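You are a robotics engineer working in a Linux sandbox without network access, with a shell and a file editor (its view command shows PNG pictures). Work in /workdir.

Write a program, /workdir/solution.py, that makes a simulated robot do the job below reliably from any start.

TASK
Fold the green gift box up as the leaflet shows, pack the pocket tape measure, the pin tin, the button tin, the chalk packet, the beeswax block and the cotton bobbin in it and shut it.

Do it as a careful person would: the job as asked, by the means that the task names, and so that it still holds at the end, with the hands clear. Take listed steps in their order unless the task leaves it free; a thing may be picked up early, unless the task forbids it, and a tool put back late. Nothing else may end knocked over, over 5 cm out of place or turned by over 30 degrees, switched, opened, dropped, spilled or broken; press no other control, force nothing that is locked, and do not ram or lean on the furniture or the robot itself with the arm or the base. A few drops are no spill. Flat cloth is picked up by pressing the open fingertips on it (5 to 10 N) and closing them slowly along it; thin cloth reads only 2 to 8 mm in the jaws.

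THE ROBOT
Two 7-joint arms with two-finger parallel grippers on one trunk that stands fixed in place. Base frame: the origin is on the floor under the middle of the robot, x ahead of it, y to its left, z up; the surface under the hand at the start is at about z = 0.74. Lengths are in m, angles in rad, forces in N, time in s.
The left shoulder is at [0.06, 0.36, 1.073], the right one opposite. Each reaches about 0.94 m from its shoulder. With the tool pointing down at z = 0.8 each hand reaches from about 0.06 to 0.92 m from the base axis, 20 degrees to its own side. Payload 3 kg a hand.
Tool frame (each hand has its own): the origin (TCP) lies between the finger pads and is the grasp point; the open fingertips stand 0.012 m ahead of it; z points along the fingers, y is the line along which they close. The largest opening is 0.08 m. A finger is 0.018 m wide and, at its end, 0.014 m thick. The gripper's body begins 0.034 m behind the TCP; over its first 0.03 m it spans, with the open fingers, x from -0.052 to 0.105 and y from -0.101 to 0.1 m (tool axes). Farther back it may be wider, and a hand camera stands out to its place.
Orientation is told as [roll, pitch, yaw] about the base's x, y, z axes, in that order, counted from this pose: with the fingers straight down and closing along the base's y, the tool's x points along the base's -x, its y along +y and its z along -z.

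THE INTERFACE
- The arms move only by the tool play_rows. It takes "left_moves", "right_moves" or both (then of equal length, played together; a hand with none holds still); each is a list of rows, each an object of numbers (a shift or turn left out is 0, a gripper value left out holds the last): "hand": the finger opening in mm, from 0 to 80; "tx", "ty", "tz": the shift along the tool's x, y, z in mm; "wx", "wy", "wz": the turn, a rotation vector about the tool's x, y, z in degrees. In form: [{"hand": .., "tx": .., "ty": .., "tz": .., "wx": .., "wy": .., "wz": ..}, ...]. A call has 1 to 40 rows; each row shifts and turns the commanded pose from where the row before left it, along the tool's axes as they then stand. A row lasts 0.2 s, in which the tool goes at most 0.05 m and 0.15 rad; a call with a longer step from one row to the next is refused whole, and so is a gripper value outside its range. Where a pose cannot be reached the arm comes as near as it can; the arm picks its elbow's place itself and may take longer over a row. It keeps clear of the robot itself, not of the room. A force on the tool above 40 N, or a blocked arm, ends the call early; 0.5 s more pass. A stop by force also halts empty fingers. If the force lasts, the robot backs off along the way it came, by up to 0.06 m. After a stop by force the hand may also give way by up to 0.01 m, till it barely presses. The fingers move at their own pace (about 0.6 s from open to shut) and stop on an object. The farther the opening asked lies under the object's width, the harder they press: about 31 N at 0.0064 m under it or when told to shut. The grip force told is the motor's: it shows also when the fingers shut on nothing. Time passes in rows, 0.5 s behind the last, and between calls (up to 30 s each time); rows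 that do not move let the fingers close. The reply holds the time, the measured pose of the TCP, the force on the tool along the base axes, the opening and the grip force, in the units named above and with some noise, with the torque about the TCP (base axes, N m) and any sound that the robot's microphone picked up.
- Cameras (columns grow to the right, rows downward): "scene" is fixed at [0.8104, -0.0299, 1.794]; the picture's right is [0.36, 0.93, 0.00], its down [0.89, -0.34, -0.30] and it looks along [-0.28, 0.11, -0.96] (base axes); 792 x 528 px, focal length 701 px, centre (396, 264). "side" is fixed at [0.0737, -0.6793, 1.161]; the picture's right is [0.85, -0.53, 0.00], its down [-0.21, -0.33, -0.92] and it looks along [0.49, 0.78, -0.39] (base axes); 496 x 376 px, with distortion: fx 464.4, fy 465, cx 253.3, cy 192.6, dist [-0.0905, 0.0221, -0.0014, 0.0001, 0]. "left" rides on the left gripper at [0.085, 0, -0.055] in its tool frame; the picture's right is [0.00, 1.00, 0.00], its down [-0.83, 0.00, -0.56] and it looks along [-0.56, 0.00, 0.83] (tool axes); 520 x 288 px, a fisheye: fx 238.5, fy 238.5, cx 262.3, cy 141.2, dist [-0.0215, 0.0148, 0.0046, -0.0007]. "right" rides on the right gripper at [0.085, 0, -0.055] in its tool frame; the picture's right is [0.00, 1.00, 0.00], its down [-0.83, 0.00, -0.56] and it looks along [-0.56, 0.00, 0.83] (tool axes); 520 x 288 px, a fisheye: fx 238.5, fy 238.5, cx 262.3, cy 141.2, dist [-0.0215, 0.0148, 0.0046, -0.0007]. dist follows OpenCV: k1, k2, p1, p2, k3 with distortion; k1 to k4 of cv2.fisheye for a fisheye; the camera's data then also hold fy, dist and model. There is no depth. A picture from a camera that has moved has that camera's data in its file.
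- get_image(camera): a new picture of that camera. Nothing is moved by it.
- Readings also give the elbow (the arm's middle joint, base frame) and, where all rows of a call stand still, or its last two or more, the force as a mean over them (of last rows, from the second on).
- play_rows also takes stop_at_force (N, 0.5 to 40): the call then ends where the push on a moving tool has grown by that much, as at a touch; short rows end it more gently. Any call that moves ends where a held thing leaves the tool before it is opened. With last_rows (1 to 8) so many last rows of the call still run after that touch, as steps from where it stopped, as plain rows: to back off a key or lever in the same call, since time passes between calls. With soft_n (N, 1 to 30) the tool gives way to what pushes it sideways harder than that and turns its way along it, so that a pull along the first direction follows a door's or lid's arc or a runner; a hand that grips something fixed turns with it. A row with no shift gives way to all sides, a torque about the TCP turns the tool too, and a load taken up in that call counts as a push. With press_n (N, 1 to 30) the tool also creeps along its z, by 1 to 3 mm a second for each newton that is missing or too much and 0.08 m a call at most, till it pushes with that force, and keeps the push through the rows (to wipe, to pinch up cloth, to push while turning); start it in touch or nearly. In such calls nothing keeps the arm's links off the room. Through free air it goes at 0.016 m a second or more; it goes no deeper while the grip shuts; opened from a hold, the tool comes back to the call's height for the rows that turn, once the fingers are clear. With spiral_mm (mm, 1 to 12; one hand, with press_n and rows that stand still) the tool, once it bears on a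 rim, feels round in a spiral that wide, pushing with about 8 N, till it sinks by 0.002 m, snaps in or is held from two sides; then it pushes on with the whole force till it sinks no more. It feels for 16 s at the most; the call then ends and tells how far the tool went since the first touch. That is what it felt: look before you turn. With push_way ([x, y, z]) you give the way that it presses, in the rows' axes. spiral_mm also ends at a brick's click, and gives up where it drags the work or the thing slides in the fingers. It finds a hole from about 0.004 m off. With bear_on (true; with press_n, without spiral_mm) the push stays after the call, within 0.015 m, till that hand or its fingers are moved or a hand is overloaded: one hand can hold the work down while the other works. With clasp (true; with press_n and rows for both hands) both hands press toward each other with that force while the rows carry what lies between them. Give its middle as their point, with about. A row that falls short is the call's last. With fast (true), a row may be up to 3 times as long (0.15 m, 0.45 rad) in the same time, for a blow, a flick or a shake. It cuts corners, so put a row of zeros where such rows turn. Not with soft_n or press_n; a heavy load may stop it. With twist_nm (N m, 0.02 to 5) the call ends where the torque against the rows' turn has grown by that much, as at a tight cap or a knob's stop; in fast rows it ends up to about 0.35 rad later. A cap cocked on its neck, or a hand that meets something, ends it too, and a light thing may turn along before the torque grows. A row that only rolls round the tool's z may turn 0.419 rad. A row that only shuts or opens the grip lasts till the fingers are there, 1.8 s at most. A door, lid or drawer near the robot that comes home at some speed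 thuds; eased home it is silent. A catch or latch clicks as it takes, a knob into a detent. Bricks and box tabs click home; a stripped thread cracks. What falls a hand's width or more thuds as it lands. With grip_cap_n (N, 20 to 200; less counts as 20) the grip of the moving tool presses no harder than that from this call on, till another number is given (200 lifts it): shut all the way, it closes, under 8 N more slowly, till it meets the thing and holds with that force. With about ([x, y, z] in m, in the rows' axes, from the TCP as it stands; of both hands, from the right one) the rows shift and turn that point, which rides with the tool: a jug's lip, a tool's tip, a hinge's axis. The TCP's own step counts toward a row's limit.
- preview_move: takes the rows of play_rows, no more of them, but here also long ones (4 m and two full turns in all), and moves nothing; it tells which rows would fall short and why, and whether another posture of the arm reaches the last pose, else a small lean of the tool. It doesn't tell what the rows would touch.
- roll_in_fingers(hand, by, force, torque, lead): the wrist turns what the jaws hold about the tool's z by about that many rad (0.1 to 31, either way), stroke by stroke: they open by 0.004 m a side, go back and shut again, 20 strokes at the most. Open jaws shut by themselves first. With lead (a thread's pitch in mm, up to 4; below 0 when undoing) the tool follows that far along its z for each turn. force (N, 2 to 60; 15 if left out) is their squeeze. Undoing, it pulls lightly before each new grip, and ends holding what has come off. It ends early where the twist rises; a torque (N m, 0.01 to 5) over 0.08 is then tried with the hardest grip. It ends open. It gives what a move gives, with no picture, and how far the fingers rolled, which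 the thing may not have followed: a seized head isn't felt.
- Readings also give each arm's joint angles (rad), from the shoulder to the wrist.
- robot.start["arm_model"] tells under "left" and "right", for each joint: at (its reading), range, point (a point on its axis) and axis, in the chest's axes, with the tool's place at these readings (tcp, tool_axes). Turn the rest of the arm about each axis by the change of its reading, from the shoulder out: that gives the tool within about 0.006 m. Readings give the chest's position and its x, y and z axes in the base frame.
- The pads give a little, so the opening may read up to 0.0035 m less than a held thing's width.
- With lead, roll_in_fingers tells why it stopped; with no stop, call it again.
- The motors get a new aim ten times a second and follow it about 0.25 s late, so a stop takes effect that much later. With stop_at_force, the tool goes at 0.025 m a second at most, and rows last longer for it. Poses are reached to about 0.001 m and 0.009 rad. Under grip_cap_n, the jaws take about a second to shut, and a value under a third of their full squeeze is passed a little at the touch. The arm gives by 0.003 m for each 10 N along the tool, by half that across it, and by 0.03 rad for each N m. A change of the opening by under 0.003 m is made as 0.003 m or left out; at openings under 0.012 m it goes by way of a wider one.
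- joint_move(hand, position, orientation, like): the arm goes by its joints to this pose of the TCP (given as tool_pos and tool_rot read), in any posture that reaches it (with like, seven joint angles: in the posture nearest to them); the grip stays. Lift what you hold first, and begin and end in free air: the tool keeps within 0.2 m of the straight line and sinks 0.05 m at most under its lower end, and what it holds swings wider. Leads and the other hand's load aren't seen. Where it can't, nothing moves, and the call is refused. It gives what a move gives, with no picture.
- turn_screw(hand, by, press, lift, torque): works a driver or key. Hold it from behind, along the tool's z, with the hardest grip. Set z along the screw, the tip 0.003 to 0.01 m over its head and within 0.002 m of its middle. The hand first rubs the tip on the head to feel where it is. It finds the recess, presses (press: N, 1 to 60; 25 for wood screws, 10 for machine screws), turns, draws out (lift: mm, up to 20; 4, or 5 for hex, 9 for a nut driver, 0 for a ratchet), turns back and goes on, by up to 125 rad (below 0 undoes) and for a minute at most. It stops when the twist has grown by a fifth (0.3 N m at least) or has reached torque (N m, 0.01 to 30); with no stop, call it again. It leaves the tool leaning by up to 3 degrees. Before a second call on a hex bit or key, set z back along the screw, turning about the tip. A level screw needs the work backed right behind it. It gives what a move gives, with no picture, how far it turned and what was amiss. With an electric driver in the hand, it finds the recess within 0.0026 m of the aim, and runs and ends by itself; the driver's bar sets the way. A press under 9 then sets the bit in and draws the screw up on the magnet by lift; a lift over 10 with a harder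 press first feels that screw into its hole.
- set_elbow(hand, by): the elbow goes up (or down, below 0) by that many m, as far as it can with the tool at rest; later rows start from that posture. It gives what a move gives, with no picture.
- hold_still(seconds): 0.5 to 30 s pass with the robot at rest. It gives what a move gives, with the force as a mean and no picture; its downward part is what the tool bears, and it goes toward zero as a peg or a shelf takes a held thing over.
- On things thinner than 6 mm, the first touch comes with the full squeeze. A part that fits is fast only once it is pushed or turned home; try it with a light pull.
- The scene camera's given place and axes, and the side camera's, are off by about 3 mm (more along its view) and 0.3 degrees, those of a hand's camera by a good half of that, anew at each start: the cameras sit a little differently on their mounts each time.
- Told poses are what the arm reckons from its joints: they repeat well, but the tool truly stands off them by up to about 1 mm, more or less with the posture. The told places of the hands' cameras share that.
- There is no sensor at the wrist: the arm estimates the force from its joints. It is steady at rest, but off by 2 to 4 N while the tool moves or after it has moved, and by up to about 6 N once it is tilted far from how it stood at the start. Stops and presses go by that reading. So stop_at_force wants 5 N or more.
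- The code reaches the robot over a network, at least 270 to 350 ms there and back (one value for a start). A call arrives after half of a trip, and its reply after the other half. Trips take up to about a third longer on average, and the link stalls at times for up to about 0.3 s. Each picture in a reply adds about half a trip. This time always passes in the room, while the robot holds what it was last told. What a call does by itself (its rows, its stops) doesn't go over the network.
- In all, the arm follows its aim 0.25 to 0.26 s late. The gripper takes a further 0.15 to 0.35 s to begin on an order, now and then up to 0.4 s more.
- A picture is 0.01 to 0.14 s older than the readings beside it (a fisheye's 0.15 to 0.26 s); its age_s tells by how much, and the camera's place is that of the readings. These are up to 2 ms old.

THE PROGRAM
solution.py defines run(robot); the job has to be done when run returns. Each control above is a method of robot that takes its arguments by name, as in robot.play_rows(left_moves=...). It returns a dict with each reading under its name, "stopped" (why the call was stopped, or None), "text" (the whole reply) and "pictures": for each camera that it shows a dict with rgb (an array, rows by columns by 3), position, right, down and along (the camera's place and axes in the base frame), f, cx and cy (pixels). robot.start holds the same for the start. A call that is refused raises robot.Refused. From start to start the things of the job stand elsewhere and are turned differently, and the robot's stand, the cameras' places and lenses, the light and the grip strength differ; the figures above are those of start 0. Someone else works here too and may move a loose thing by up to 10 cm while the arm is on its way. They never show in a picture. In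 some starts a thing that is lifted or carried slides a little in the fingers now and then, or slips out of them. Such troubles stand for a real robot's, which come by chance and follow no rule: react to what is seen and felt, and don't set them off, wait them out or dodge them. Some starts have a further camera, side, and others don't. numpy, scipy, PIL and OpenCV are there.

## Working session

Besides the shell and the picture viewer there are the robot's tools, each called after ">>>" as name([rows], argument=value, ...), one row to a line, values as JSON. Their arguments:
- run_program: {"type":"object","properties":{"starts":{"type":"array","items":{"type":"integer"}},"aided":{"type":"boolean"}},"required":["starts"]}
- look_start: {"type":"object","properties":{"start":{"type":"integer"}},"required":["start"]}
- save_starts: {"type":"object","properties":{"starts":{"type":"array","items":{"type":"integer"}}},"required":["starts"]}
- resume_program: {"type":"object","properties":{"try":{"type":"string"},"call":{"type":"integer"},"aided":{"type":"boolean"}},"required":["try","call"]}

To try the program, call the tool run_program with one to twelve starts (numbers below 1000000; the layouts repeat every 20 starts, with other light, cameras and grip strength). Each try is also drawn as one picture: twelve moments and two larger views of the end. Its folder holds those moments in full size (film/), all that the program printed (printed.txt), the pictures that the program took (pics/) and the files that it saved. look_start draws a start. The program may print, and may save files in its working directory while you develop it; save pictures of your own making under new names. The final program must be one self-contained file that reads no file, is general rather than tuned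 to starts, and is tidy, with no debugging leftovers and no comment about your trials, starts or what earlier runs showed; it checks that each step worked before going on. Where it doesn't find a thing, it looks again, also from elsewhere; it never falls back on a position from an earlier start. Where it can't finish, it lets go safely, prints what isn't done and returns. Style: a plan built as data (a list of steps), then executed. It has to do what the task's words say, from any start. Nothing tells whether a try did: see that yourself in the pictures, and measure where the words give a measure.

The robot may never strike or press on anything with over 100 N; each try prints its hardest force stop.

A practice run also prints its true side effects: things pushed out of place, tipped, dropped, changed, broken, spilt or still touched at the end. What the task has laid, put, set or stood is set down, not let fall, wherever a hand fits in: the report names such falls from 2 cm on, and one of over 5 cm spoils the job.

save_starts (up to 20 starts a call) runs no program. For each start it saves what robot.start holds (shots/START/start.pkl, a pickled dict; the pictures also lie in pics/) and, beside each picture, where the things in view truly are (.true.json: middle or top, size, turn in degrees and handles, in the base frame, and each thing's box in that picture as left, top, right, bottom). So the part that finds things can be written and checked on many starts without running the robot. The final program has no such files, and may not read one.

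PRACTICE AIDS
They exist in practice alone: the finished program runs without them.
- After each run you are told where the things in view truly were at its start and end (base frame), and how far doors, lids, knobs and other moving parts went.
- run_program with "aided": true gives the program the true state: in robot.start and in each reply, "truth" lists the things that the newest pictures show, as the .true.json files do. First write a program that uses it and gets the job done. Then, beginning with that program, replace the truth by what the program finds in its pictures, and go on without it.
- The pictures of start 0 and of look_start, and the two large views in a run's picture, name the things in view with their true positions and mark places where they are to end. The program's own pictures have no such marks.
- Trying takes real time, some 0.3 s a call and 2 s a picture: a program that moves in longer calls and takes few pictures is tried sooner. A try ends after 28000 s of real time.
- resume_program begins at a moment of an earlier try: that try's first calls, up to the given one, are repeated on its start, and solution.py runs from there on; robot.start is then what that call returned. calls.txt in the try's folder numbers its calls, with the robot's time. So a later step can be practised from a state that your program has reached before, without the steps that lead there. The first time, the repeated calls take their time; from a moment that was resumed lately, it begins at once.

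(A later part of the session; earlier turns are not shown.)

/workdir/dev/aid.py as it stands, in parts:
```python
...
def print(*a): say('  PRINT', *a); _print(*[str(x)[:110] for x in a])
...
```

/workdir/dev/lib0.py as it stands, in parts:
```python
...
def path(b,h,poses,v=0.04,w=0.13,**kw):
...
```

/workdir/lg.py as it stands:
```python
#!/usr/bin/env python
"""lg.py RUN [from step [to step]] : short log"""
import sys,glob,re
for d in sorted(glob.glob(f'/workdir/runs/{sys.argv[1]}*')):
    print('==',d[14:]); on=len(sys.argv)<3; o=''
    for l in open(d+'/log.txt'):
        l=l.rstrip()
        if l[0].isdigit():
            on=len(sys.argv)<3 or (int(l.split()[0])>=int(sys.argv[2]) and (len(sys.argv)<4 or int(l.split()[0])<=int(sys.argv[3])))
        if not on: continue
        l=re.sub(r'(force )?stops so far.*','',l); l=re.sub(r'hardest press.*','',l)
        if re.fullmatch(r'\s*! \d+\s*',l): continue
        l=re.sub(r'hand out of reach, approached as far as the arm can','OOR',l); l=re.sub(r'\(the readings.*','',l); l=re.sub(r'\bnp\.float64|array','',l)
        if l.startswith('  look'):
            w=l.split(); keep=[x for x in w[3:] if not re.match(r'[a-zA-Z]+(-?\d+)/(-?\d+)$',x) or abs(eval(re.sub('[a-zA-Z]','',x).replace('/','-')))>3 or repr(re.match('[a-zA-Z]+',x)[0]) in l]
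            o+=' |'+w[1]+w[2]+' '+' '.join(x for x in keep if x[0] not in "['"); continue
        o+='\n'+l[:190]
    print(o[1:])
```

```bash
cd /workdir && for s in 236 227 230; do echo == $s; grep PLACE runs/086_start$s/log.txt; sed -n '/== wing 1150/,/== slide 1150/p' runs/086_start$s/log.txt | grep -v '^time' | cut -c1-110 | tail -n +6; done; cat tmp/sw.py; cat dev/kin.py
```

```text
== 236
PLACE (487, 200, -1)
  [ -0. 330. 198.] 1.24,-1.37,-1.44,2.38,-1.33,1.52,-1.11 el[  37.  677. 1147.] 
  [-152.  254.   94.] 0.84,-0.72,-1.67,2.89,-0.91,0.65,-1.50 el[ -21.  574. 1306.] 
  [-149.  250.   25.] 0.63,0.35,-0.61,2.82,1.42,0.20,-2.95 el[ 228.  296. 1346.] 
  [-136.  250.   20.] 0.62,0.39,-0.60,2.78,1.40,0.22,-2.92 el[ 235.  291. 1340.] 
  [-78. 253.  48.] 0.52,0.33,-0.74,2.64,1.05,0.61,-2.79 el[ 225.  330. 1353.] 
  [-70. 254.  36.] 0.48,0.38,-0.70,2.61,1.11,0.62,-2.82 el[ 241.  325. 1343.] 
  [-125.  253.  116.] 0.46,-0.19,-0.89,2.89,0.26,0.53,-2.25 el[  79.  422. 1393.] 
  [  1. 329. 198.] 0.27,-0.04,-0.64,2.49,-0.04,0.69,-1.93 el[ 124.  394. 1392.] 
== ear 1150
  [-44. 319. 280.] 0.19,-0.38,-0.57,2.55,-0.25,0.93,-1.77 el[  18.  413. 1393.] 
  [-42. 320. 280.] 0.87,-0.83,-1.16,2.49,-0.81,1.20,-1.34 el[ -18.  569. 1311.] 
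  [ -1. 169. 198.] 1.31,-0.57,-1.37,2.56,-0.76,0.87,-1.06 el[  98.  532. 1348.] 
set_elbow -0.198
  [ -1. 169. 199.] 1.49,-1.33,-1.41,2.49,-1.30,1.47,-0.74 el[ 116.  670. 1161.] 
  [-125.  129.   41.] -0.35,0.27,0.18,2.70,-2.25,0.02,2.05 el[ 218.  401. 1356.] 
  [-54.  61.  35.] -0.43,0.36,0.54,2.65,-0.64,0.30,0.69 el[ 239.  395. 1344.] 
  [-62. 123.  97.] -0.73,0.03,0.78,2.88,-0.19,0.14,0.22 el[ 149.  362. 1387.] 
  [  1. 169. 198.] -0.43,-0.14,0.41,2.61,0.09,0.66,-1.67 el[ 101.  342. 1396.] 
== slide 1150
== 227
PLACE (515, 131, 5)
  [ -1. 330. 198.] 1.30,-1.35,-1.42,2.47,-1.31,1.49,-0.85 el[  58.  676. 1156.] 
  [-152.  254.   95.] 0.47,-0.18,-0.57,3.03,0.70,0.34,-2.24 el[  90.  394. 1396.] 
  [-149.  250.   24.] 0.68,0.30,-0.37,2.84,1.46,0.11,-2.62 el[ 210.  277. 1351.] 
  [-136.  250.   20.] 0.68,0.34,-0.38,2.81,1.39,0.12,-2.56 el[ 216.  274. 1346.] 
  [-77. 254.  47.] 0.47,0.24,-0.47,2.71,1.18,0.46,-2.62 el[ 208.  327. 1362.] 
  [-69. 253.  36.] 0.49,0.30,-0.49,2.67,1.24,0.48,-2.66 el[ 223.  317. 1352.] 
  [-124.  254.  116.] 0.40,-0.21,-0.53,2.97,0.54,0.41,-2.11 el[  80.  397. 1397.] 
  [  0. 330. 198.] 0.08,-0.11,-0.31,2.58,-0.06,0.67,-1.67 el[ 105.  382. 1396.] 
== ear 1150
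  [-31. 393. 280.] 0.01,-0.34,-0.39,2.55,-0.15,0.92,-1.84 el[  27.  392. 1396.] 
  [-31. 393. 280.] 0.87,-0.83,-1.16,2.49,-0.81,1.20,-1.33 el[ -18.  570. 1311.] 
  [ -1. 169. 198.] 1.50,-0.45,-1.40,2.53,-0.63,0.81,-0.89 el[ 132.  489. 1364.] 
set_elbow -0.214
  [ -1. 170. 198.] 1.69,-1.36,-1.42,2.45,-1.32,1.50,-0.49 el[ 177.  655. 1152.] 
  [-125.  128.   41.] 1.05,0.36,-0.83,2.88,-0.86,-0.26,1.22 el[ 195.  248. 1349.] 
  [-54.  62.  36.] -0.11,0.40,0.43,2.53,-0.42,0.34,0.78 el[ 254.  348. 1335.] 
  [-62. 123.  97.] -0.17,0.09,0.39,2.78,-0.35,0.19,0.65 el[ 167.  346. 1381.] 
  [  0. 171. 198.] -0.01,-0.09,0.14,2.56,0.02,0.67,-1.36 el[ 113.  349. 1395.] 
== slide 1150
== 230
PLACE (470, 197, -10)
  [  0. 330. 198.] 1.35,-1.31,-1.48,2.28,-1.31,1.48,-1.26 el[  74.  674. 1161.] 
  [-151.  253.   95.] 0.87,-1.42,-1.72,2.72,-1.33,1.29,-1.38 el[ -80.  653. 1110.] 
  [-149.  250.   25.] 1.03,-1.32,-1.91,2.76,-1.80,1.21,-1.11 el[ -36.  668. 1124.] 
  [-136.  250.   21.] 1.08,-1.34,-1.92,2.72,-1.80,1.21,-1.09 el[ -20.  673. 1118.] 
  [-78. 254.  47.] 1.19,-1.41,-1.86,2.51,-1.39,1.17,-1.30 el[  17.  682. 1102.] 
  [-70. 255.  37.] 1.23,-1.42,-1.88,2.48,-1.41,1.15,-1.29 el[  28.  684. 1097.] 
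  [-125.  254.  116.] 0.96,-1.35,-1.66,2.67,-1.23,1.25,-1.35 el[ -49.  661. 1136.] 
  [  0. 331. 198.] 1.33,-1.16,-1.51,2.29,-1.22,1.35,-1.28 el[  72.  660. 1203.] 
== ear 1150
  [-76. 315. 280.] 1.04,-1.18,-1.21,2.45,-1.05,1.48,-1.16 el[ -14.  642. 1221.] 
  [-76. 314. 280.] 0.87,-0.83,-1.16,2.49,-0.81,1.21,-1.34 el[ -18.  569. 1312.] 
  [ -0. 170. 199.] 1.39,-0.60,-1.42,2.52,-0.80,0.89,-1.18 el[ 109.  541. 1341.] 
set_elbow -0.191
  [ -0. 170. 199.] 1.53,-1.36,-1.42,2.46,-1.32,1.50,-0.89 el[ 129.  670. 1150.] 
  [-125.  129.   41.] 0.35,0.27,-0.07,2.68,2.27,0.00,-2.16 el[ 216.  309. 1355.] 
  [-54.  60.  35.] -0.16,0.65,0.55,2.16,2.53,-0.56,-2.48 el[ 311.  358. 1282.] 
  [-62. 123.  97.] -0.48,0.38,0.70,2.36,2.54,-0.45,-2.61 el[ 241.  393. 1343.] 
  [-62. 123. 172.] -0.67,0.20,0.83,2.33,2.86,-0.57,-2.94 el[ 190.  384. 1372.] OOR
== slide 1150
import sys,re,pickle,numpy as np,glob
sys.path.insert(0,'dev'); import kin
ST=pickle.load(open('shots/11/start.pkl','rb')); ARM={h:kin.Arm(ST,h) for h in('left','right')}
def swivel(h,q):
    p,R,P,A=ARM[h].fk(np.array(q)); a=P[4]-P[0]; a/=np.linalg.norm(a); e=P[3]-P[0]; e-=a*(e@a); up=np.array([0,0,1.])-a*a[2]; up/=np.linalg.norm(up); out=np.cross(up,a)*(1 if h=='left' else -1)
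    return np.degrees(np.arctan2(e@out,e@up)),P
def rows(d):
    for l in open(d+'/trace.txt'):
        if ' J' not in l: continue
        qs=[list(map(float,x.split(','))) for x in l.split(' J')[1].split('/')]; yield int(l.split()[0]),qs,l
if __name__=='__main__':
  for d in sorted(glob.glob(f'runs/{sys.argv[1]}*')):
    steps={int(re.search(r'call (\d+)',l)[1]):l.split()[0] for l in open(d+'/log.txt') if l[0].isdigit()}
    cur='0'; o={}
    for n,qs,l in rows(d):
        cur=steps[max(k for k in steps if k<n)]
        g=kin.gap(ARM['left'].caps(np.array(qs[0])),ARM['right'].caps(np.array(qs[1])))
        o.setdefault(cur,[]).append((swivel('left',qs[0])[0],swivel('right',qs[1])[0],g[0]*1000))
    print(d[-3:],' '.join(f"{k}:{np.min(v,0)[0]:.0f}..{np.max(v,0)[0]:.0f}/{np.min(v,0)[1]:.0f}..{np.max(v,0)[1]:.0f}g{np.min(v,0)[2]:.0f}" for k,v in o.items()))
import numpy as np,pickle
from scipy.spatial.transform import Rotation as Rot
def rod(a,t):
    K=np.array([[0,-a[2],a[1]],[a[2],0,-a[0]],[-a[1],a[0],0]]); return np.eye(3)+np.sin(t)*K+(1-np.cos(t))*K@K
class Arm:
    def __init__(s,start,h):
        m=start['arm_model'][h]; c=np.array(start['chest position'])
        s.at=np.array(m['at']); s.rng=np.array(m['range']); s.pt=np.array(m['point'])+c; s.ax=np.array(m['axis']); s.ax/=np.linalg.norm(s.ax,axis=1)[:,None]
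        s.tcp=np.array(m['tcp'])+c; s.R=np.array(m['tool_axes']).T
    def fk(s,q):
        R=np.eye(3); t=np.zeros(3); P=[];A=[]
        for i in range(7):
            P.append(R@s.pt[i]+t); A.append(R@s.ax[i])
            Ri=rod(s.ax[i],q[i]-s.at[i]); t=t+R@(s.pt[i]-Ri@s.pt[i]); R=R@Ri
        return R@s.tcp+t,R@s.R,np.array(P),np.array(A)
    def ik(s,q,p,R,it=30):
        q=q.copy()
        for _ in range(it):
            p0,R0,P,A=s.fk(q); e=np.r_[p-p0,Rot.from_matrix(R@R0.T).as_rotvec()*0.3]
            if np.linalg.norm(e)<1e-4: break
            J=np.vstack([np.cross(A,p0-P).T,A.T*0.3])
            free=np.ones(7)
            for k in range(3):
                Jf=J*free; dq=Jf.T@np.linalg.solve(Jf@Jf.T+1e-4*np.eye(6),e)
                bad=(q+dq<s.rng[:,0])|(q+dq>s.rng[:,1])
                if not (bad&(free>0)).any(): break
                free[bad]=0
            q=np.clip(q+dq*min(1,0.3/max(1e-9,abs(dq).max())),s.rng[:,0],s.rng[:,1])
        return q,np.linalg.norm(e)
    def follow(s,q,p,R,n=12):
        p0,R0,_,_=s.fk(q); rv=Rot.from_matrix(R0.T@R).as_rotvec()
        for k in range(1,n+1): q,e=s.ik(q,p0+(p-p0)*k/n,R0@Rot.from_rotvec(rv*k/n).as_matrix())
        return q,e
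    def caps(s,q):
        p,R,P,A=s.fk(q); x,y,z=R.T
        return {'upper':(P[0],P[3],.065),'fore':(P[3],P[4],.06),'w6':(P[4]-A[5]*.06,P[4]+A[5]*.06,.05),'w7':(p-z*.25,p-z*.12,.048),
                'hand':(p-z*.07-y*.075,p-z*.07+y*.075,.035),'cam':(p-z*.065,p-z*.065+x*.09,.025),'fing':(p,p-z*.04,.02)}
def segd(a,b,c,d):
    t=np.linspace(0,1,15)[:,None]; X=a+(b-a)*t; v=d-c; u=np.clip((X-c)@v/(v@v+1e-12),0,1)[:,None]
    return np.linalg.norm(X-c-v*u,axis=1).min()
def gap(c1,c2):
    return min((segd(a[0],a[1],b[0],b[1])-a[2]-b[2],k,l) for k,a in c1.items() for l,b in c2.items())
```

```bash
cd /workdir && for s in 226 228 236; do echo == $s; ./lg.py 085_start$s 1 1; ./lg.py 085_start$s 9 9; done; python - <<'EOF'
import re
for s in (226,228,236):
    d=f'runs/085_start{s}'; st={int(l.split()[0]):int(re.search(r'call (\d+)',l)[1]) for l in open(d+'/log.txt') if l[0].isdigit()}
    print(s)
    for l in open(d+'/trace.txt'):
        n=int(l.split()[0])
        if st[9]<n<=st[10]:
            print(' ',n,l.split()[2],re.search(r'L\[\S+',l)[0],l.split(' J')[1].split('/')[0])
EOF
```

```text
== 226
== 085_start226
1 slide the blank within reach call 18 t35 466,37,12 |23l d-0.6,-1.1,0.0 |30l d-0.8,-1.1,0.0 |33l d-1.3,-1.2,0.0 |40l d-0.0,-1.6,-0.1 |43l d-0.1,-1.7,-0.1 |50l d-0.7,-1.3,0.1
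== 085_start226
9 slide the near wing within reach call 132 t349 399,161,2 |137l d-0.6,-0.6,0.0 |144l d-1.2,-1.4,-0.4
== 228
== 085_start228
1 slide the blank within reach call 18 t36 388,112,7
== 085_start228
9 slide the near wing within reach call 103 t275 390,112,7 |108l d-1.0,-0.9,0.3 T82/86 I98/93
  ! 112 stopped in row 4 (left hand): the force on the tool passed its limit at 40 N |115l d-1.1,-0.4,-0.3 T82/86 I98/93 |118l d-0.7,-0.4,-0.2 F85/89 T82/86 I98/93
  ! 122 stopped in row 6 (left hand): the force on the tool passed its limit at 40 N |125l d-0.4,-0.2,-0.4 F85/89 T82/86 I98/93 |128l d-0.2,-0.1,-0.4 F84/89 T82/86 I98/93
  ! 132 stopped in row 4 (left hand): the force on the tool passed its limit at 40 N |135l d-0.3,-0.5,0.2 F83/89 T82/86 I98/93 |138l d-0.9,-0.6,0.1 F84/89 T82/86 I98/93
  ! 143 stopped in row 3 (left hand): the force on the tool passed its limit at 40 N |146l d-0.7,-0.4,0.1 F85/89 T82/86 I98/93 |149l d-0.2,-0.6,0.2 F85/89 T82/86 I98/93
  ! 153 stopped in row 4 (left hand): the force on the tool passed its limit at 40 N |156l d-0.5,-1.1,-0.1 F84/89 T82/86 I98/93 |159l d-0.6,-1.2,-0.2 F85/89 T82/86 I98/93 |166l d-0.2,-1.1,0.5 F85/89 T82/86 I98/93
== 236
== 085_start236
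1 slide the blank within reach call 20 t38 510,207,19 |25l d-1.2,-1.8,-0.0 |33l d-0.6,-2.2,0.1 |36l d-0.9,-2.0,0.1 |44l d-0.9,-2.0,-0.3
== 085_start236
9 slide the near wing within reach call 147 t370 418,234,1 |152l d-0.6,-1.8,0.5
  ! 156 stopped in row 4 (left hand): the force on the tool passed its limit at 40 N |159l d-0.9,-2.0,0.5 |162l d-1.2,-2.3,0.4 F86/90
  ! 166 stopped in row 9 (left hand): the force on the tool passed its limit at 40 N |169l d-0.4,-1.6,0.6 F86/90 |172l d-0.5,-1.4,0.5 F86/90 |179l d-0.8,-2.4,0.2
226
  133 402,162 L[1,146,29]F-0,1,-0w80e1 2.11,-0.51,-2.40,2.81,-0.81,0.05,-1.06
  134 402,162 L[1,146,119]F-0,-1,-1w80e1 1.30,-0.54,-1.54,2.90,-0.66,0.40,-1.13
  135 402,162 L[1,145,119]F0,1,-0w80e1 1.30,-0.55,-1.54,2.90,-0.66,0.40,-1.13
  136 402,162 L[-0,129,219]F-0,1,0w0e1 0.99,-0.66,-0.87,2.82,-0.65,0.90,-0.85
  138 402,162 L[104,214,17]F-1,1,1w76e1 0.62,0.51,-0.50,2.49,0.88,0.31,-0.65
  139 402,162 L[103,214,15]F-2,0,7w76e3 0.61,0.51,-0.49,2.48,0.89,0.30,-0.66
  140 402,162 L[103,214,15]F-3,0,12w76e5 0.61,0.51,-0.49,2.48,0.89,0.30,-0.66
  141 471,183 L[193,239,15]F-7,-1,12w76e5 0.56,0.68,-0.57,2.20,0.81,0.49,-0.51
  142 472,183 L[104,214,28]F-1,0,-1w76e1 0.58,0.65,-0.60,2.21,0.78,0.50,-0.49
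  143 472,183 L[-1,130,220]F0,3,0w0e1 1.08,-0.27,-0.98,2.56,-0.33,0.77,-1.07
228
  104 392,112 L[2,148,30]F-0,0,2w80e0 2.41,-0.43,-2.39,2.93,-0.15,-0.15,-1.33
  105 392,112 L[1,148,119]F-3,1,1w80e0 1.32,-0.41,-1.37,3.00,-0.43,0.22,-1.07
  106 392,112 L[2,148,119]F-1,2,2w80e0 1.32,-0.41,-1.37,3.00,-0.42,0.22,-1.07
  107 392,112 L[-0,130,219]F-1,3,2w0e1 0.99,-0.60,-0.70,2.85,-0.51,0.84,-0.70
  109 392,112 L[103,214,17]F-0,1,1w76e1 0.54,0.42,-0.33,2.60,0.75,0.20,-0.37
  110 392,112 L[103,214,15]F-1,0,6w76e2 0.53,0.43,-0.32,2.60,0.76,0.19,-0.38
  111 392,112 L[103,214,15]F-3,1,14w76e5 0.53,0.43,-0.32,2.60,0.76,0.19,-0.38
  112 396,112 L[111,212,15]F-2,2,1w76e126 0.54,0.44,-0.33,2.57,0.74,0.21,-0.37
  113 396,112 L[105,214,27]F-1,1,1w76e1 0.58,0.40,-0.38,2.59,0.70,0.23,-0.33
  114 396,112 L[0,130,220]F-1,2,1w0e0 1.07,-0.61,-0.78,2.83,-0.57,0.86,-0.67
  116 396,112 L[-0,129,220]F-1,2,1w0e0 1.07,-0.61,-0.78,2.83,-0.57,0.86,-0.67
  117 396,112 L[-0,129,220]F-2,1,2w0e1 1.07,-0.61,-0.78,2.83,-0.57,0.86,-0.67
  119 396,112 L[103,215,17]F-1,2,1w76e1 0.63,0.45,-0.40,2.57,0.84,0.23,-0.45
  120 396,112 L[103,215,15]F-2,2,7w76e2 0.62,0.45,-0.39,2.57,0.85,0.22,-0.46
  121 396,112 L[103,215,15]F-4,3,14w76e4 0.61,0.45,-0.39,2.57,0.85,0.22,-0.46
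  122 404,113 L[120,211,15]F-1,1,4w76e110 0.62,0.48,-0.41,2.52,0.81,0.26,-0.43
  123 404,113 L[102,215,27]F-2,1,1w76e1 0.66,0.44,-0.46,2.54,0.76,0.27,-0.40
  124 404,113 L[1,129,220]F-1,1,2w0e1 1.17,-0.60,-0.90,2.78,-0.62,0.87,-0.67
  126 404,113 L[5,127,220]F-1,1,2w0e0 1.17,-0.60,-0.90,2.78,-0.62,0.87,-0.67
  127 404,113 L[-0,131,220]F-1,1,1w0e1 1.15,-0.63,-0.88,2.80,-0.63,0.88,-0.66
  129 404,113 L[103,214,17]F-1,2,2w76e1 0.70,0.48,-0.48,2.52,0.89,0.28,-0.49
  130 405,113 L[102,213,16]F-4,0,6w76e3 0.70,0.49,-0.47,2.52,0.89,0.28,-0.50
  131 405,113 L[102,214,15]F-6,-2,15w76e5 0.70,0.49,-0.47,2.52,0.89,0.28,-0.50
  132 410,114 L[111,214,16]F-2,0,1w76e103 0.70,0.50,-0.48,2.50,0.87,0.30,-0.49
  133 410,114 L[105,214,27]F-0,1,2w76e1 0.73,0.47,-0.52,2.51,0.83,0.31,-0.45
  134 410,114 L[1,130,220]F-1,0,2w0e1 1.23,-0.66,-0.97,2.77,-0.69,0.91,-0.62
  136 410,114 L[-1,130,220]F-1,0,2w0e0 1.23,-0.66,-0.97,2.77,-0.69,0.91,-0.62
  137 410,114 L[-1,130,220]F-1,1,1w0e1 1.23,-0.66,-0.97,2.77,-0.70,0.91,-0.63
  139 410,114 L[103,214,18]F-1,2,1w76e1 0.78,0.52,-0.56,2.49,0.95,0.33,-0.55
  140 410,114 L[103,215,15]F-2,1,8w76e2 0.77,0.53,-0.55,2.49,0.96,0.33,-0.56
  141 410,114 L[103,215,15]F-2,1,11w76e4 0.77,0.53,-0.55,2.49,0.96,0.32,-0.56
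  142 410,114 L[103,215,15]F-3,1,13w76e5 0.77,0.53,-0.55,2.49,0.96,0.32,-0.56
  143 412,114 L[106,214,15]F-1,1,2w76e102 0.77,0.53,-0.55,2.48,0.95,0.33,-0.55
  144 412,114 L[106,214,27]F-2,2,2w76e1 0.80,0.50,-0.59,2.50,0.91,0.35,-0.52
  145 412,114 L[-1,130,220]F-0,2,1w0e1 1.29,-0.71,-1.03,2.76,-0.75,0.95,-0.59
  147 412,114 L[-3,130,220]F-0,2,0w0e0 1.29,-0.71,-1.03,2.76,-0.75,0.95,-0.59
  148 412,114 L[-0,130,220]F-2,2,2w0e1 1.30,-0.70,-1.03,2.76,-0.75,0.95,-0.59
  150 412,114 L[104,213,17]F-0,-0,1w76e1 2.38,-0.56,-2.50,2.47,-1.04,0.38,0.89
  151 412,114 L[104,214,15]F-4,2,6w76e2 2.33,-0.59,-2.46,2.46,-1.10,0.41,0.93
  152 412,114 L[104,214,15]F-5,2,13w76e5 2.30,-0.61,-2.43,2.45,-1.12,0.43,0.94
  153 415,115 L[108,213,15]F-0,1,2w76e98 2.30,-0.62,-2.43,2.44,-1.11,0.44,0.93
  154 415,115 L[103,214,27]F-2,1,1w76e1 2.27,-0.59,-2.38,2.46,-1.07,0.45,0.90
  155 415,115 L[0,130,220]F-2,1,2w0e0 1.40,-0.80,-1.13,2.73,-0.86,1.03,-0.53
  157 415,115 L[2,130,220]F-2,1,1w0e0 1.40,-0.80,-1.13,2.73,-0.86,1.03,-0.52
  158 415,115 L[0,130,220]F-1,1,1w0e0 1.40,-0.81,-1.13,2.73,-0.86,1.03,-0.52
  160 415,115 L[104,214,17]F-2,1,1w76e1 2.31,-0.60,-2.44,2.45,-1.09,0.42,0.92
  161 415,115 L[104,213,15]F-3,2,7w76e2 2.32,-0.61,-2.45,2.45,-1.10,0.42,0.93
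  162 415,115 L[104,213,15]F-5,2,12w76e4 2.32,-0.61,-2.45,2.45,-1.10,0.42,0.93
  163 470,126 L[200,204,15]F-6,3,13w76e5 2.37,-0.80,-2.39,2.14,-1.01,0.61,0.71
  164 470,126 L[103,214,28]F-0,-0,1w76e1 2.34,-0.77,-2.36,2.15,-0.99,0.63,0.70
  165 470,126 L[-1,130,220]F-2,2,0w0e1 1.65,-0.69,-1.38,2.48,-0.84,1.01,-0.72
236
  148 422,233 L[-3,138,29]F-1,0,0w80e1 1.62,-0.78,-2.15,2.69,-1.16,0.41,-1.02
  149 422,233 L[-3,138,119]F-1,-0,-1w80e1 1.21,-0.76,-1.65,2.79,-0.88,0.63,-1.17
  150 422,233 L[-3,138,119]F-1,-1,-0w80e1 1.22,-0.76,-1.65,2.79,-0.88,0.63,-1.17
  151 422,233 L[-1,130,220]F-0,1,-1w0e1 0.97,-0.75,-1.05,2.77,-0.80,0.98,-0.98
  153 422,233 L[104,215,18]F-1,-0,0w76e1 2.21,-0.60,-2.53,2.38,-0.93,0.41,0.49
  154 422,233 L[104,215,14]F-1,0,2w76e2 2.21,-0.61,-2.54,2.37,-0.94,0.41,0.50
  155 422,233 L[104,215,14]F-4,-0,14w76e5 2.17,-0.63,-2.50,2.37,-0.98,0.43,0.52
  156 428,231 L[110,211,15]F-1,-0,1w76e76 2.18,-0.64,-2.49,2.35,-0.97,0.45,0.53
  157 428,231 L[105,214,26]F-0,-0,0w76e1 2.15,-0.61,-2.46,2.36,-0.94,0.46,0.50
  158 428,231 L[0,130,220]F-0,-1,-1w0e0 1.04,-0.75,-1.10,2.73,-0.81,0.99,-0.95
  160 428,231 L[-0,129,220]F-1,-1,-1w0e0 1.04,-0.75,-1.10,2.73,-0.81,0.99,-0.95
  161 428,231 L[0,130,220]F-1,-1,-1w0e0 1.04,-0.75,-1.10,2.73,-0.81,0.99,-0.95
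  163 428,231 L[102,214,17]F1,0,-1w76e1 2.19,-0.62,-2.50,2.36,-0.96,0.44,0.51
  164 428,231 L[102,214,15]F-2,1,8w76e3 2.19,-0.63,-2.51,2.35,-0.97,0.44,0.51
  165 428,231 L[102,214,15]F-3,1,13w76e5 2.19,-0.63,-2.51,2.35,-0.97,0.44,0.52
  166 449,221 L[131,193,14]F-2,1,2w76e41 2.25,-0.68,-2.48,2.27,-0.94,0.49,0.56
  167 449,221 L[103,215,26]F-0,1,-1w76e1 2.22,-0.65,-2.45,2.29,-0.92,0.51,0.54
  168 449,221 L[1,130,220]F0,0,2w0e1 1.19,-0.63,-1.16,2.64,-0.75,0.93,-0.92
  170 449,221 L[8,116,220]F1,-0,2w0e0 1.19,-0.63,-1.16,2.64,-0.75,0.93,-0.92
  171 449,221 L[-1,130,220]F0,-1,0w0e1 1.14,-0.67,-1.15,2.67,-0.77,0.95,-0.98
  173 449,221 L[103,215,18]F1,1,1w76e1 2.25,-0.65,-2.51,2.29,-0.91,0.47,0.48
  174 449,221 L[103,215,15]F1,1,2w76e1 2.25,-0.66,-2.51,2.28,-0.92,0.47,0.48
  175 449,221 L[103,215,15]F-3,1,14w76e5 2.25,-0.66,-2.51,2.28,-0.92,0.47,0.49
  176 484,200 L[139,183,15]F-5,3,14w76e5 2.30,-0.74,-2.46,2.17,-0.93,0.56,0.62
  177 484,200 L[103,215,27]F-1,1,-0w76e0 2.28,-0.72,-2.43,2.19,-0.91,0.57,0.61
  178 484,200 L[1,130,220]F-0,1,1w0e1 1.42,-0.56,-1.31,2.53,-0.72,0.92,-0.85
```

```bash
cd /workdir && python - <<'EOF'
import re,glob
for d in sorted(glob.glob('runs/08[345]_*')):
    cur=None; tr={int(l.split()[0]):l for l in open(d+'/trace.txt')}
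    for l in open(d+'/log.txt'):
        if l[0].isdigit(): cur=l.split()[0]
        elif 'stopped in' in l and 'limit' in l or 'blocked' in l and '!' in l:
            n=int(l.split()[1]); h='L' if 'left' in l[:45] else 'R'
            g=lambda n: re.search(h+r'\[\S+',tr[n])[0] if n in tr else ''
            print(d[5:8],d[-3:],'s',cur,n,re.search(r'row \d+',l)[0],'blocked' if 'blocked' in l else '',g(n-1),g(n))
EOF
```

```text
Traceback (most recent call last):
  File "<stdin>", line 4, in <module>
FileNotFoundError: [Errno 2] No such file or directory: 'runs/083_start104/log.txt'
```

```bash
cd /workdir && cat > tmp/stops.py <<'EOF'
import re,glob,os,sys
for d in sorted(glob.glob(f'runs/{sys.argv[1]}_*')):
    if not os.path.exists(d+'/log.txt'): continue
    cur=None; tr={int(l.split()[0]):l for l in open(d+'/trace.txt')}
    for l in open(d+'/log.txt'):
        if l[0].isdigit(): cur=l.split()[0]
        elif '!' in l[:4] and ('stopped in' in l and 'limit' in l or 'blocked' in l):
            n=int(l.split()[1]); h='L' if 'left' in l[:45] else 'R'
            g=lambda n: re.search(h+r'\[\S+',tr[n])[0] if n in tr else ''
            print(d[5:8],d[-3:],'s',cur,n,re.search(r'row \d+',l)[0],'blocked' if 'blocked' in l else '',g(n-1),g(n))
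EOF
python tmp/stops.py '08[45]'
```

```text
084 200 s 16 249 row 7  L[-1,296,44]F-0,4,-0w0e2 L[1,296,36]F1,-0,-1w0e23
084 200 s 16 265 row 7  L[-1,296,46]F-1,4,-0w0e2 L[1,296,36]F-1,2,-1w0e23
084 200 s 16 283 row 4  L[-1,296,46]F-1,3,-1w0e2 L[-0,296,38]F1,1,0w0e25
084 201 s 12 184 row 6  L[-148,250,16]F-1,-1,1w0e1 L[-146,250,12]F1,-1,-0w0e9
084 201 s 12 185 row 1  L[-146,250,12]F1,-1,-0w0e9 L[-146,250,12]F-1,-1,-0w0e0
084 201 s 12 204 row 8 blocked L[-149,250,18]F-0,1,1w0e1 L[-147,250,12]F-2,-1,-1w0e11
084 201 s 12 205 row 2 blocked L[-147,250,12]F-2,-1,-1w0e11 L[-147,250,12]F-1,-2,-0w0e0
084 201 s 12 206 row 2 blocked L[-147,250,12]F-1,-2,-0w0e0 L[-147,250,12]F-2,-2,-0w0e0
084 201 s 12 207 row 3 blocked L[-147,250,12]F-2,-2,-0w0e0 L[-147,250,12]F-1,-2,-0w0e0
084 202 s 12 183 row 5  L[-148,251,16]F-0,-3,-1w0e2 L[-147,251,12]F-1,-2,2w10e11
084 202 s 12 201 row 8  L[-149,251,18]F-1,-3,0w0e1 L[-145,250,12]F-0,-3,0w0e8
084 202 s 12 218 row 3  R[2,159,17]F-5,-8,26w80e16 R[2,159,17]F0,-0,2w80e17
084 202 s 12 220 row 1 blocked L[-149,251,30]F-1,-2,-1w0e1 L[-149,251,30]F-1,-2,-1w0e198
084 202 s 12 221 row 1 blocked L[-149,251,30]F-1,-2,-1w0e198 L[-149,251,30]F-1,-1,-1w0e0
084 202 s 12 222 row 1 blocked L[-149,251,30]F-1,-1,-1w0e0 L[-149,251,30]F-1,-2,-1w0e0
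084 202 s 12 223 row 1 blocked L[-149,251,30]F-1,-2,-1w0e0 L[-149,251,30]F-1,-2,-1w0e0
084 202 s 12 224 row 1 blocked L[-149,251,30]F-1,-2,-1w0e0 L[-149,251,30]F-1,-2,0w0e0
084 203 s 15 221 row 5 blocked R[1,156,17]F-1,-4,23w80e18 R[2,154,17]F-1,-2,2w80e18
084 203 s 15 240 row 5  R[1,157,16]F-7,-9,26w80e19 R[3,155,18]F1,-0,-3w80e20
084 205 s 14 182 row 11 blocked R[1,158,17]F-5,-6,25w80e18 R[1,157,17]F-1,-3,5w80e18
084 205 s 21 335 row 5   R[123,-73,63]F-4,-1,2w56e26
084 205 s 21 347 row 5   R[124,-74,63]F-1,-1,3w53e26
084 206 s 8 135 row 10  R[0,-80,71]F-0,0,4w42e2 R[1,-77,68]F-1,1,5w42e50
084 206 s 12 245 row 10  L[-149,249,17]F2,-1,3w0e1 L[-143,249,12]F2,1,5w10e6
084 207 s 12 183 row 6 blocked L[-149,250,20]F-0,-1,-0w0e3 L[-148,251,14]F-0,1,2w0e11
084 207 s 12 184 row 2 blocked L[-148,251,14]F-0,1,2w0e11 L[-147,250,15]F-0,0,1w0e0
084 207 s 12 185 row 2 blocked L[-147,250,15]F-0,0,1w0e0 L[-148,250,15]F0,0,1w0e0
084 207 s 12 186 row 2 blocked L[-148,250,15]F0,0,1w0e0 L[-148,250,15]F0,0,1w0e0
084 207 s 12 187 row 1 blocked L[-148,250,15]F0,0,1w0e0 L[-147,250,15]F0,0,1w0e0
084 207 s 14 210 row 3 blocked R[2,157,17]F2,-1,23w80e15 R[1,156,17]F-1,-2,5w80e15
084 207 s 14 226 row 3  R[2,158,17]F-8,-4,25w80e13 R[2,157,17]F2,-1,8w80e13
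084 207 s 14 242 row 3 blocked R[1,158,17]F-6,-4,25w80e14 R[2,158,18]F1,-0,5w80e14
084 209 s 16 251 row 4  L[-0,297,46]F2,4,1w0e2 L[-0,297,38]F1,1,-0w10e25
084 209 s 16 269 row 7  L[0,296,44]F2,4,-1w0e1 L[2,296,35]F3,1,-0w9e22
084 209 s 16 288 row 7  L[-1,296,47]F1,3,1w0e3 L[1,296,36]F1,3,0w10e23
084 210 s 8 126 row 3  L[0,148,17]F2,3,9w79e5 L[0,147,17]F-1,0,0w80e5
084 216 s 8 136 row 12  L[-1,145,17]F2,0,10w79e5 L[-1,147,18]F1,-0,0w79e6
085 222 s 12 176 row 8  L[-148,250,16]F2,-2,0w0e1 L[-148,251,13]F-0,-1,2w0e11
085 222 s 12 177 row 2 blocked L[-148,251,13]F-0,-1,2w0e11 L[-147,251,12]F-1,-2,1w0e1
085 222 s 12 178 row 1 blocked L[-147,251,12]F-1,-2,1w0e1 L[-147,251,12]F-1,-1,1w0e0
085 222 s 12 199 row 14  L[-148,250,17]F0,1,1w0e1 L[-139,251,12]F2,1,3w0e2
085 223 s 12 179 row 8  L[-149,250,17]F-0,1,-1w0e0 L[-145,251,12]F1,0,-2w4e9
085 223 s 12 201 row 11  L[-149,250,17]F0,0,-2w0e0 L[-141,251,12]F-3,2,1w0e5
085 223 s 12 222 row 8  L[-149,251,17]F1,1,-1w0e1 L[-146,250,12]F0,-0,-1w0e9
085 224 s 23 320 row 7  L[0,55,70]F-0,0,-0w80e1 L[-0,57,70]F-0,-2,1w80e1
085 226 s 12 212 row 3  R[-1,158,18]F-3,-7,25w80e18 R[-0,157,18]F3,-1,1w80e19
085 226 s 12 233 row 3  R[-0,158,17]F-4,-7,25w80e18 R[1,156,18]F1,0,-1w80e18
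085 226 s 12 253 row 3  R[-0,159,17]F-6,-7,24w80e18 R[1,156,18]F-0,-0,-1w80e19
085 226 s 12 275 row 3  R[-1,158,17]F-5,-7,26w79e18 R[1,156,17]F-3,-0,5w79e19
085 227 s 12 180 row 3 blocked R[1,155,17]F-7,-6,26w80e14 R[3,155,18]F-0,-1,3w80e15
085 227 s 12 182 row 1 blocked L[-150,250,17]F-1,0,-2w0e1 L[-150,249,17]F-0,-0,-2w0e0
085 227 s 12 200 row 2 blocked R[3,156,17]F-6,-8,25w79e17 R[4,154,17]F-3,5,16w79e17
085 227 s 12 219 row 3 blocked L[-151,254,86]F-0,0,-2w0e0 L[-148,251,34]F0,-0,-1w0e17
085 227 s 12 239 row 2  R[2,155,17]F-7,-7,26w80e17 R[3,153,17]F-2,2,8w80e17
085 228 s 8 96 row 3  L[1,148,17]F-2,1,9w80e2 L[1,148,17]F-1,1,2w80e2
085 228 s 9 112 row 4  L[103,214,15]F-3,1,14w76e5 L[111,212,15]F-2,2,1w76e126
085 228 s 9 122 row 6  L[103,215,15]F-4,3,14w76e4 L[120,211,15]F-1,1,4w76e110
085 228 s 9 132 row 4  L[102,214,15]F-6,-2,15w76e5 L[111,214,16]F-2,0,1w76e103
085 228 s 9 143 row 3  L[103,215,15]F-3,1,13w76e5 L[106,214,15]F-1,1,2w76e102
085 228 s 9 153 row 4  L[104,214,15]F-5,2,13w76e5 L[108,213,15]F-0,1,2w76e98
085 228 s 12 255 row 2 blocked L[-151,253,87]F-1,2,1w0e1 L[-152,251,58]F-3,1,2w0e42
085 228 s 12 275 row 7  L[-148,250,17]F-2,0,1w0e1 L[-146,251,13]F-3,3,2w10e10
085 230 s 8 119 row 6  R[0,-72,19]F-1,-4,1w29e2 R[1,-73,19]F1,-1,0w23e7
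085 230 s 12 175 row 9  L[-149,251,17]F0,-0,-0w0e1 L[-145,251,12]F1,-0,0w8e9
085 230 s 12 197 row 7  L[-148,251,17]F2,-1,1w0e1 L[-146,250,12]F2,-1,0w10e10
085 231 s 12 161 row 3 blocked L[-149,251,18]F-0,-0,-2w0e1 L[-149,251,15]F-2,-3,-3w0e13
085 231 s 12 163 row 1 blocked L[-149,251,15]F-2,-3,-3w0e0 L[-149,251,15]F-2,-3,-2w0e0
085 231 s 12 181 row 13  L[-149,251,17]F-1,-1,-1w0e1 L[-143,250,13]F-7,-2,-2w9e6
085 231 s 12 186 row 2 blocked L[-139,251,24]F-2,-2,-2w27e3 L[-138,249,50]F-1,-0,-1w27e181
085 231 s 12 201 row 9  L[-148,250,16]F-0,-0,-2w0e1 L[-145,251,14]F-2,2,0w4e9
085 231 s 12 222 row 9  L[-148,250,17]F-2,-1,-1w0e1 L[-145,250,13]F0,-1,-3w10e9
085 236 s 8 120 row 15  L[-2,146,17]F-0,3,7w80e2 L[-2,147,17]F-0,-1,3w80e2
085 236 s 9 156 row 4  L[104,215,14]F-4,-0,14w76e5 L[110,211,15]F-1,-0,1w76e76
085 236 s 9 166 row 9  L[102,214,15]F-3,1,13w76e5 L[131,193,14]F-2,1,2w76e41
085 236 s 12 234 row 1  R[2,157,17]F-1,-0,20w80e0 R[5,155,18]F3,-1,-2w80e4
085 236 s 12 235 row 2 blocked R[5,155,18]F3,-1,-2w80e4 R[2,157,18]F2,1,-1w80e4
085 236 s 12 236 row 1 blocked L[-145,253,28]F-1,-0,-0w0e279 L[-145,253,28]F-1,-0,-0w0e1
085 236 s 12 251 row 3  R[1,157,17]F-4,-7,26w80e18 R[1,158,18]F1,1,1w80e18
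085 236 s 12 253 row 2 blocked L[-149,250,18]F-2,1,0w0e2 L[-149,250,18]F1,0,-1w0e2Traceback (most recent call last):
  File "/workdir/tmp/stops.py", line 10, in <module>
    print(d[5:8],d[-3:],'s',cur,n,re.search(r'row \d+',l)[0],'blocked' if 'blocked' in l else '',g(n-1),g(n))
                                  ~~~~~~~~~~~~~~~~~~~~~~~^^^
TypeError: 'NoneType' object is not subscriptable
```

```bash
cd /workdir && cat > tmp/tr.py <<'EOF'
import re,sys,glob
d=sorted(glob.glob(f'runs/{sys.argv[1]}*'))[-1]; a=int(sys.argv[2]); b=int(sys.argv[3]) if len(sys.argv)>3 and sys.argv[3].isdigit() else a
st={int(l.split()[0]):int(re.search(r'call (\d+)',l)[1]) for l in open(d+'/log.txt') if l[0].isdigit()}
for l in open(d+'/trace.txt'):
    n=int(l.split()[0])
    if st[a]<n<=st.get(b+1,1e9):
        x=l.rstrip().split(' J')
        print(re.sub(r'\b(ns|fs|nfe|ffe|T|I)\d+ ','',x[0]), *([x[1]] if 'J' in sys.argv else []))
EOF
python tmp/tr.py 085_start224 23; python tmp/tr.py 085_start237 16 | head -30
```

```text
307 t758 509,112 fbe85 F90 L[-1,420,200]F-1,-0,0w0e1 R[1,-18,169]F-2,0,-0w0e0
308 t760 509,112 F90 fl52 L[-0,420,200]F-1,-1,-1w0e1 R[-1,-79,200]F0,1,-1w0e1
310 t763 509,112 fbe85 F90 L[-1,421,200]F-0,-0,-0w0e0 R[-1,-77,69]F-0,1,2w80e1
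311 t764 509,112 fbe85 F90 L[-1,421,200]F-0,-0,-1w0e0 R[-0,-77,69]F-1,-0,8w80e3
312 t766 509,112 fbe85 F90 L[-1,421,200]F-0,-0,-1w0e0 R[-0,-77,68]F-3,-1,14w80e5
313 t770 509,112 F90 fl52 L[0,340,212]F0,0,-0w0e1 R[-0,-77,68]F-2,-0,13w80e6
314 t772 509,112 F90 L3 fw88 fl53 B42 L[-0,247,97]F-2,-1,1w0e1 R[0,-76,68]F-3,-0,14w80e6
315 t779 509,112 F90 L34 fw88 fl53 B92 L[1,25,165]F0,1,1w0e2 R[0,-76,68]F-2,1,12w80e6
316 t782 509,111 fbe90 F90 B90 L34 nw90 fw88 fl53 L[1,25,165]F-0,0,2w0e2 R[-1,-226,89]F-1,2,0w80e1
317 t787 509,108 F90 L66 nw90 fw88 fl53 B90 L[1,-20,109]F-0,-0,2w0e2 R[-1,-226,89]F-0,2,0w80e1
318 t792 507,99 nbe90 fbe90 B88 L67 nw90 fw88 L[1,64,79]F0,-3,2w80e1 R[-1,-225,89]F-0,0,-0w80e2
319 t795 507,93 nbe90 fbe90 B90 L60 nw90 fw88 L[0,55,70]F-0,0,-0w80e1 R[-1,-226,89]F-1,1,-0w80e2
320 t797 508,92 nbe90 fbe90 F90 B89 L61 fl53 L[-0,57,70]F-0,-2,1w80e1 R[-1,-122,114]F-1,1,0w24e14
321 t799 508,92 nbe90 fbe90 F90 B90 L59 fl53 L[1,56,71]F-0,-1,2w80e1 R[0,-124,114]F-0,0,-0w42e2
322 t801 508,92 nbe90 fbe90 F90 B90 L60 fl52 L[0,55,70]F-0,0,1w80e2 R[-0,-124,126]F1,0,-1w42e2
323 t802 508,92 nbe90 fbe90 B90 L60 nw90 fw88 L[0,56,70]F-0,-0,-0w80e1 R[7,-223,200]F0,2,1w42e1
324 t804 507,91 nbe90 fbe90 B89 L52 nw90 fw88 L[0,56,82]F-0,-2,-1w79e1 R[8,-224,200]F-0,1,0w42e2
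325 t806 507,91 nbe86 F90 B43 L36 nw90 fw88 fl53 L[-9,154,200]F0,-2,0w80e2 R[8,-224,200]F-0,0,-0w42e2
326 t810 507,91 F90 fl53 L[-94,399,282]F0,-0,0w80e2 R[8,-223,200]F0,-0,1w42e1
327 t813 507,91 F90 L36 nw90 fl53 B44 L[-94,398,281]F-1,-0,-0w80e1 R[-29,-369,280]F-1,1,-1w42e2
328 t819 507,91 F90 L36 nw90 fl53 B44 L[-94,398,281]F-0,-0,-1w80e1 R[-27,-367,280]F-1,0,0w42e3
329 t821 507,91 F90 L36 nw90 fw88 fl53 B44 L[0,420,199]F-1,-0,1w0e1 R[-28,-367,280]F-1,1,-1w42e0
330 t824 507,91 F90 fl53 L[-0,420,200]F-1,-0,0w0e0 R[1,-79,200]F-1,1,-0w0e1
332 t828 507,91 fbe85 F90 L[0,440,200]F-0,-1,0w0e1 R[0,-77,70]F-1,0,1w80e1
333 t829 507,91 fbe85 F90 L[0,440,200]F-0,-0,0w0e0 R[1,-77,68]F-0,-0,7w80e3
334 t830 507,91 fbe85 F90 L[0,440,200]F-0,-0,0w0e1 R[1,-77,68]F-2,-0,12w80e6
335 t831 507,91 fbe85 F90 L[0,440,200]F-0,-0,0w0e1 R[1,-77,68]F-4,0,16w80e7
336 t835 507,91 fbe85 F90 L[-1,339,211]F-0,0,1w0e1 R[1,-77,68]F-3,1,16w80e7
337 t837 507,91 F90 L35 B44 L[-0,247,97]F-0,-1,1w0e1 R[1,-77,68]F-2,2,12w80e7
338 t845 508,91 F90 L52 fw88 fl53 B77 L[-0,27,163]F-0,-1,0w0e1 R[1,-77,68]F-3,1,14w80e7
339 t848 507,91 fbe88 F89 B76 L52 nw90 fw88 fl53 L[-0,26,163]F-0,-1,1w0e1 R[1,-227,88]F0,3,-0w80e1
340 t853 508,91 F89 L68 nw90 fw88 fl53 B91 L[0,-19,106]F-1,-0,2w0e1 R[1,-227,88]F1,2,-0w80e1
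341 t858 507,88 nbe89 fbe89 B88 L71 nw90 fw88 L[1,65,77]F1,-2,2w80e2 R[1,-226,88]F-0,1,-1w80e1
342 t860 507,85 nbe90 fbe90 B90 L67 nw90 fw88 L[1,57,67]F-0,-1,2w80e2 R[1,-226,88]F-1,0,-0w80e1
343 t863 507,84 nbe90 fbe90 F89 B90 L67 fl53 L[1,57,67]F0,-1,2w80e2 R[-0,-109,107]F-1,0,1w24e1
344 t867 508,93 nbe89 fbe89 F89 B86 L76 fl96 L[1,57,67]F0,1,2w80e3 R[1,-80,86]F0,-5,0w0e2
345 t869 507,93 nbe89 fbe89 F89 B86 L78 fl95 L[-0,56,66]F-2,3,2w80e3 R[0,-81,80]F-1,-3,1w0e2
346 t871 508,94 fbe89 F89 B86 L82 fl92 L[0,55,64]F1,3,2w80e3 R[1,-82,74]F-0,-4,1w0e2
347 t873 507,92 nbe89 fbe89 F89 B86 L82 fl92 L[0,53,64]F0,-0,2w80e2 R[0,-104,77]F-1,3,-0w0e1
348 t874 507,92 nbe89 fbe89 B86 L82 nw90 fw88 L[0,53,64]F1,-1,2w80e2 R[-1,-214,135]F-0,1,-1w0e1
349 t876 507,90 nbe90 fbe90 B88 L94 nw89 fw88 L[1,48,56]F-0,2,4w80e1 R[-1,-214,135]F-0,1,0w0e1
350 t883 507,90 nbe90 fbe90 B88 L94 nw89 fw88 L[1,48,56]F-2,1,6w80e2 R[-1,-214,135]F-0,1,0w0e1
351 t885 507,90 nbe90 fbe90 B88 L94 nw89 fw88 L[0,57,75]F-1,-1,-2w80e2 R[-1,-214,135]F-0,1,0w0e1
352 t886 507,90 F90 B88 L94 fl85 L[1,56,234]F-1,0,-1w80e2 R[-1,-214,135]F-1,-0,-1w0e1
353 t890 507,90 F90 L94 fl85 B87 L[-0,421,199]F1,-2,1w0e1 R[-1,-214,135]F-1,-1,-0w0e1
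354 t893 507,90 F90 L94 fw88 fl85 B87 L[0,420,199]F1,-0,1w0e0 R[-0,-130,200]F-1,1,-1w0e1
287 t710 457,211 nbe84 fbe84 nw90 fw91 fl25 L[-0,331,189]F1,-1,1w0e1 R[-3,153,29]F-1,-1,0w79e1
288 t712 457,211 nbe84 fbe84 nw90 fw91 fl25 L[-0,331,189]F0,-1,1w0e1 R[-3,152,118]F-1,-0,0w79e1
289 t714 457,211 nbe84 fbe84 nw90 fw91 fl25 L[-0,420,199]F1,-0,0w0e1 R[-3,153,119]F-0,-0,1w79e0
290 t717 457,211 F90 fl25 L[-0,420,199]F0,0,0w0e0 R[0,-80,201]F1,-2,-1w0e1
292 t720 457,211 nbe84 F90 L[1,422,199]F0,-0,0w0e0 R[0,-77,69]F-1,0,-0w80e1
293 t722 457,211 nbe84 F90 L[1,422,200]F0,-1,1w0e1 R[-0,-76,68]F-2,-0,10w80e5
294 t723 458,211 nbe84 F90 L[1,422,200]F0,-1,1w0e1 R[0,-76,68]F-4,-0,16w80e7
295 t725 458,211 nbe84 F90 L[0,330,260]F1,1,1w0e1 R[0,-76,68]F-4,-0,16w80e7
297 t730 458,211 F90 fl25 L[0,349,102]F1,1,1w0e0 R[-1,-76,68]F-3,-1,16w80e7
298 t731 458,211 F90 fl25 L[0,343,20]F1,-1,1w0e1 R[-1,-76,68]F-4,-2,17w80e7
299 t734 458,211 F90 fl78 L[1,303,43]F2,3,3w0e2 R[-1,-76,68]F-3,-1,16w80e7
300 t736 457,181 F89 fl38 L[1,301,41]F2,-0,1w0e28 R[-0,-76,68]F-0,-1,-1w80e7
301 t737 457,181 F89 fl38 L[1,301,41]F0,0,2w0e1 R[-1,-76,80]F0,0,-1w80e1
302 t739 457,181 F89 nw90 fw91 fl38 L[1,301,41]F1,0,1w0e1 R[3,-177,201]F-1,-1,2w80e1
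303 t741 457,181 F89 nw90 fw91 fl38 L[1,301,53]F1,0,1w0e1 R[3,-177,200]F-1,-1,1w80e1
304 t743 457,181 F89 fl38 L[-3,401,200]F2,-1,2w0e1 R[3,-177,200]F-2,-1,-0w80e1
305 t745 457,181 F89 fl38 L[-19,308,280]F1,1,0w0e1 R[3,-177,200]F-0,-2,-1w80e1
306 t749 457,181 nbe84 fbe84 nw90 fw91 fl38 L[-19,308,280]F1,0,1w0e0 R[8,-462,280]F0,-0,-0w80e1
307 t752 457,181 nbe84 fbe84 nw90 fw91 fl38 L[-19,308,280]F1,0,1w0e0 R[9,-461,280]F0,-1,1w80e1
308 t754 457,181 nbe84 fbe84 nw90 fw91 fl38 L[-1,419,200]F-0,-1,1w0e1 R[9,-461,280]F2,-0,1w80e0
309 t757 457,181 nbe84 F89 L[-1,420,200]F1,-0,0w0e0 R[-1,-79,200]F1,-1,-1w0e1
311 t761 457,181 nbe84 F89 L[1,449,200]F1,-1,-0w0e1 R[-0,-77,70]F-1,-1,2w79e0
312 t762 458,181 nbe84 F90 L[1,449,200]F1,-1,-0w0e0 R[-0,-77,68]F-3,-2,9w79e3
313 t764 458,181 nbe84 F90 L[1,449,200]F1,-1,-0w0e0 R[-0,-77,68]F-4,-3,15w79e6
314 t765 458,181 nbe84 F90 L[1,449,200]F1,-1,-1w0e0 R[-0,-77,68]F-5,-2,18w79e7
315 t767 458,181 nbe84 F90 L[0,331,261]F1,-1,1w0e1 R[-0,-77,68]F-5,-2,17w79e7
317 t772 458,181 F90 fl38 L[-0,349,101]F1,-1,-0w0e1 R[-2,-74,68]F-5,-2,17w79e7
318 t773 458,181 F90 fl38 L[1,344,20]F-0,0,2w0e1 R[-2,-74,68]F-6,-3,18w79e7
319 t777 458,181 F90 fl79 L[1,304,42]F1,4,2w0e2 R[-1,-74,68]F-5,-1,17w79e7
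320 t780 458,181 F90 fw91 fl90 L[0,298,14]F0,3,2w0e2 R[-1,-74,68]F-5,-1,18w79e7
```

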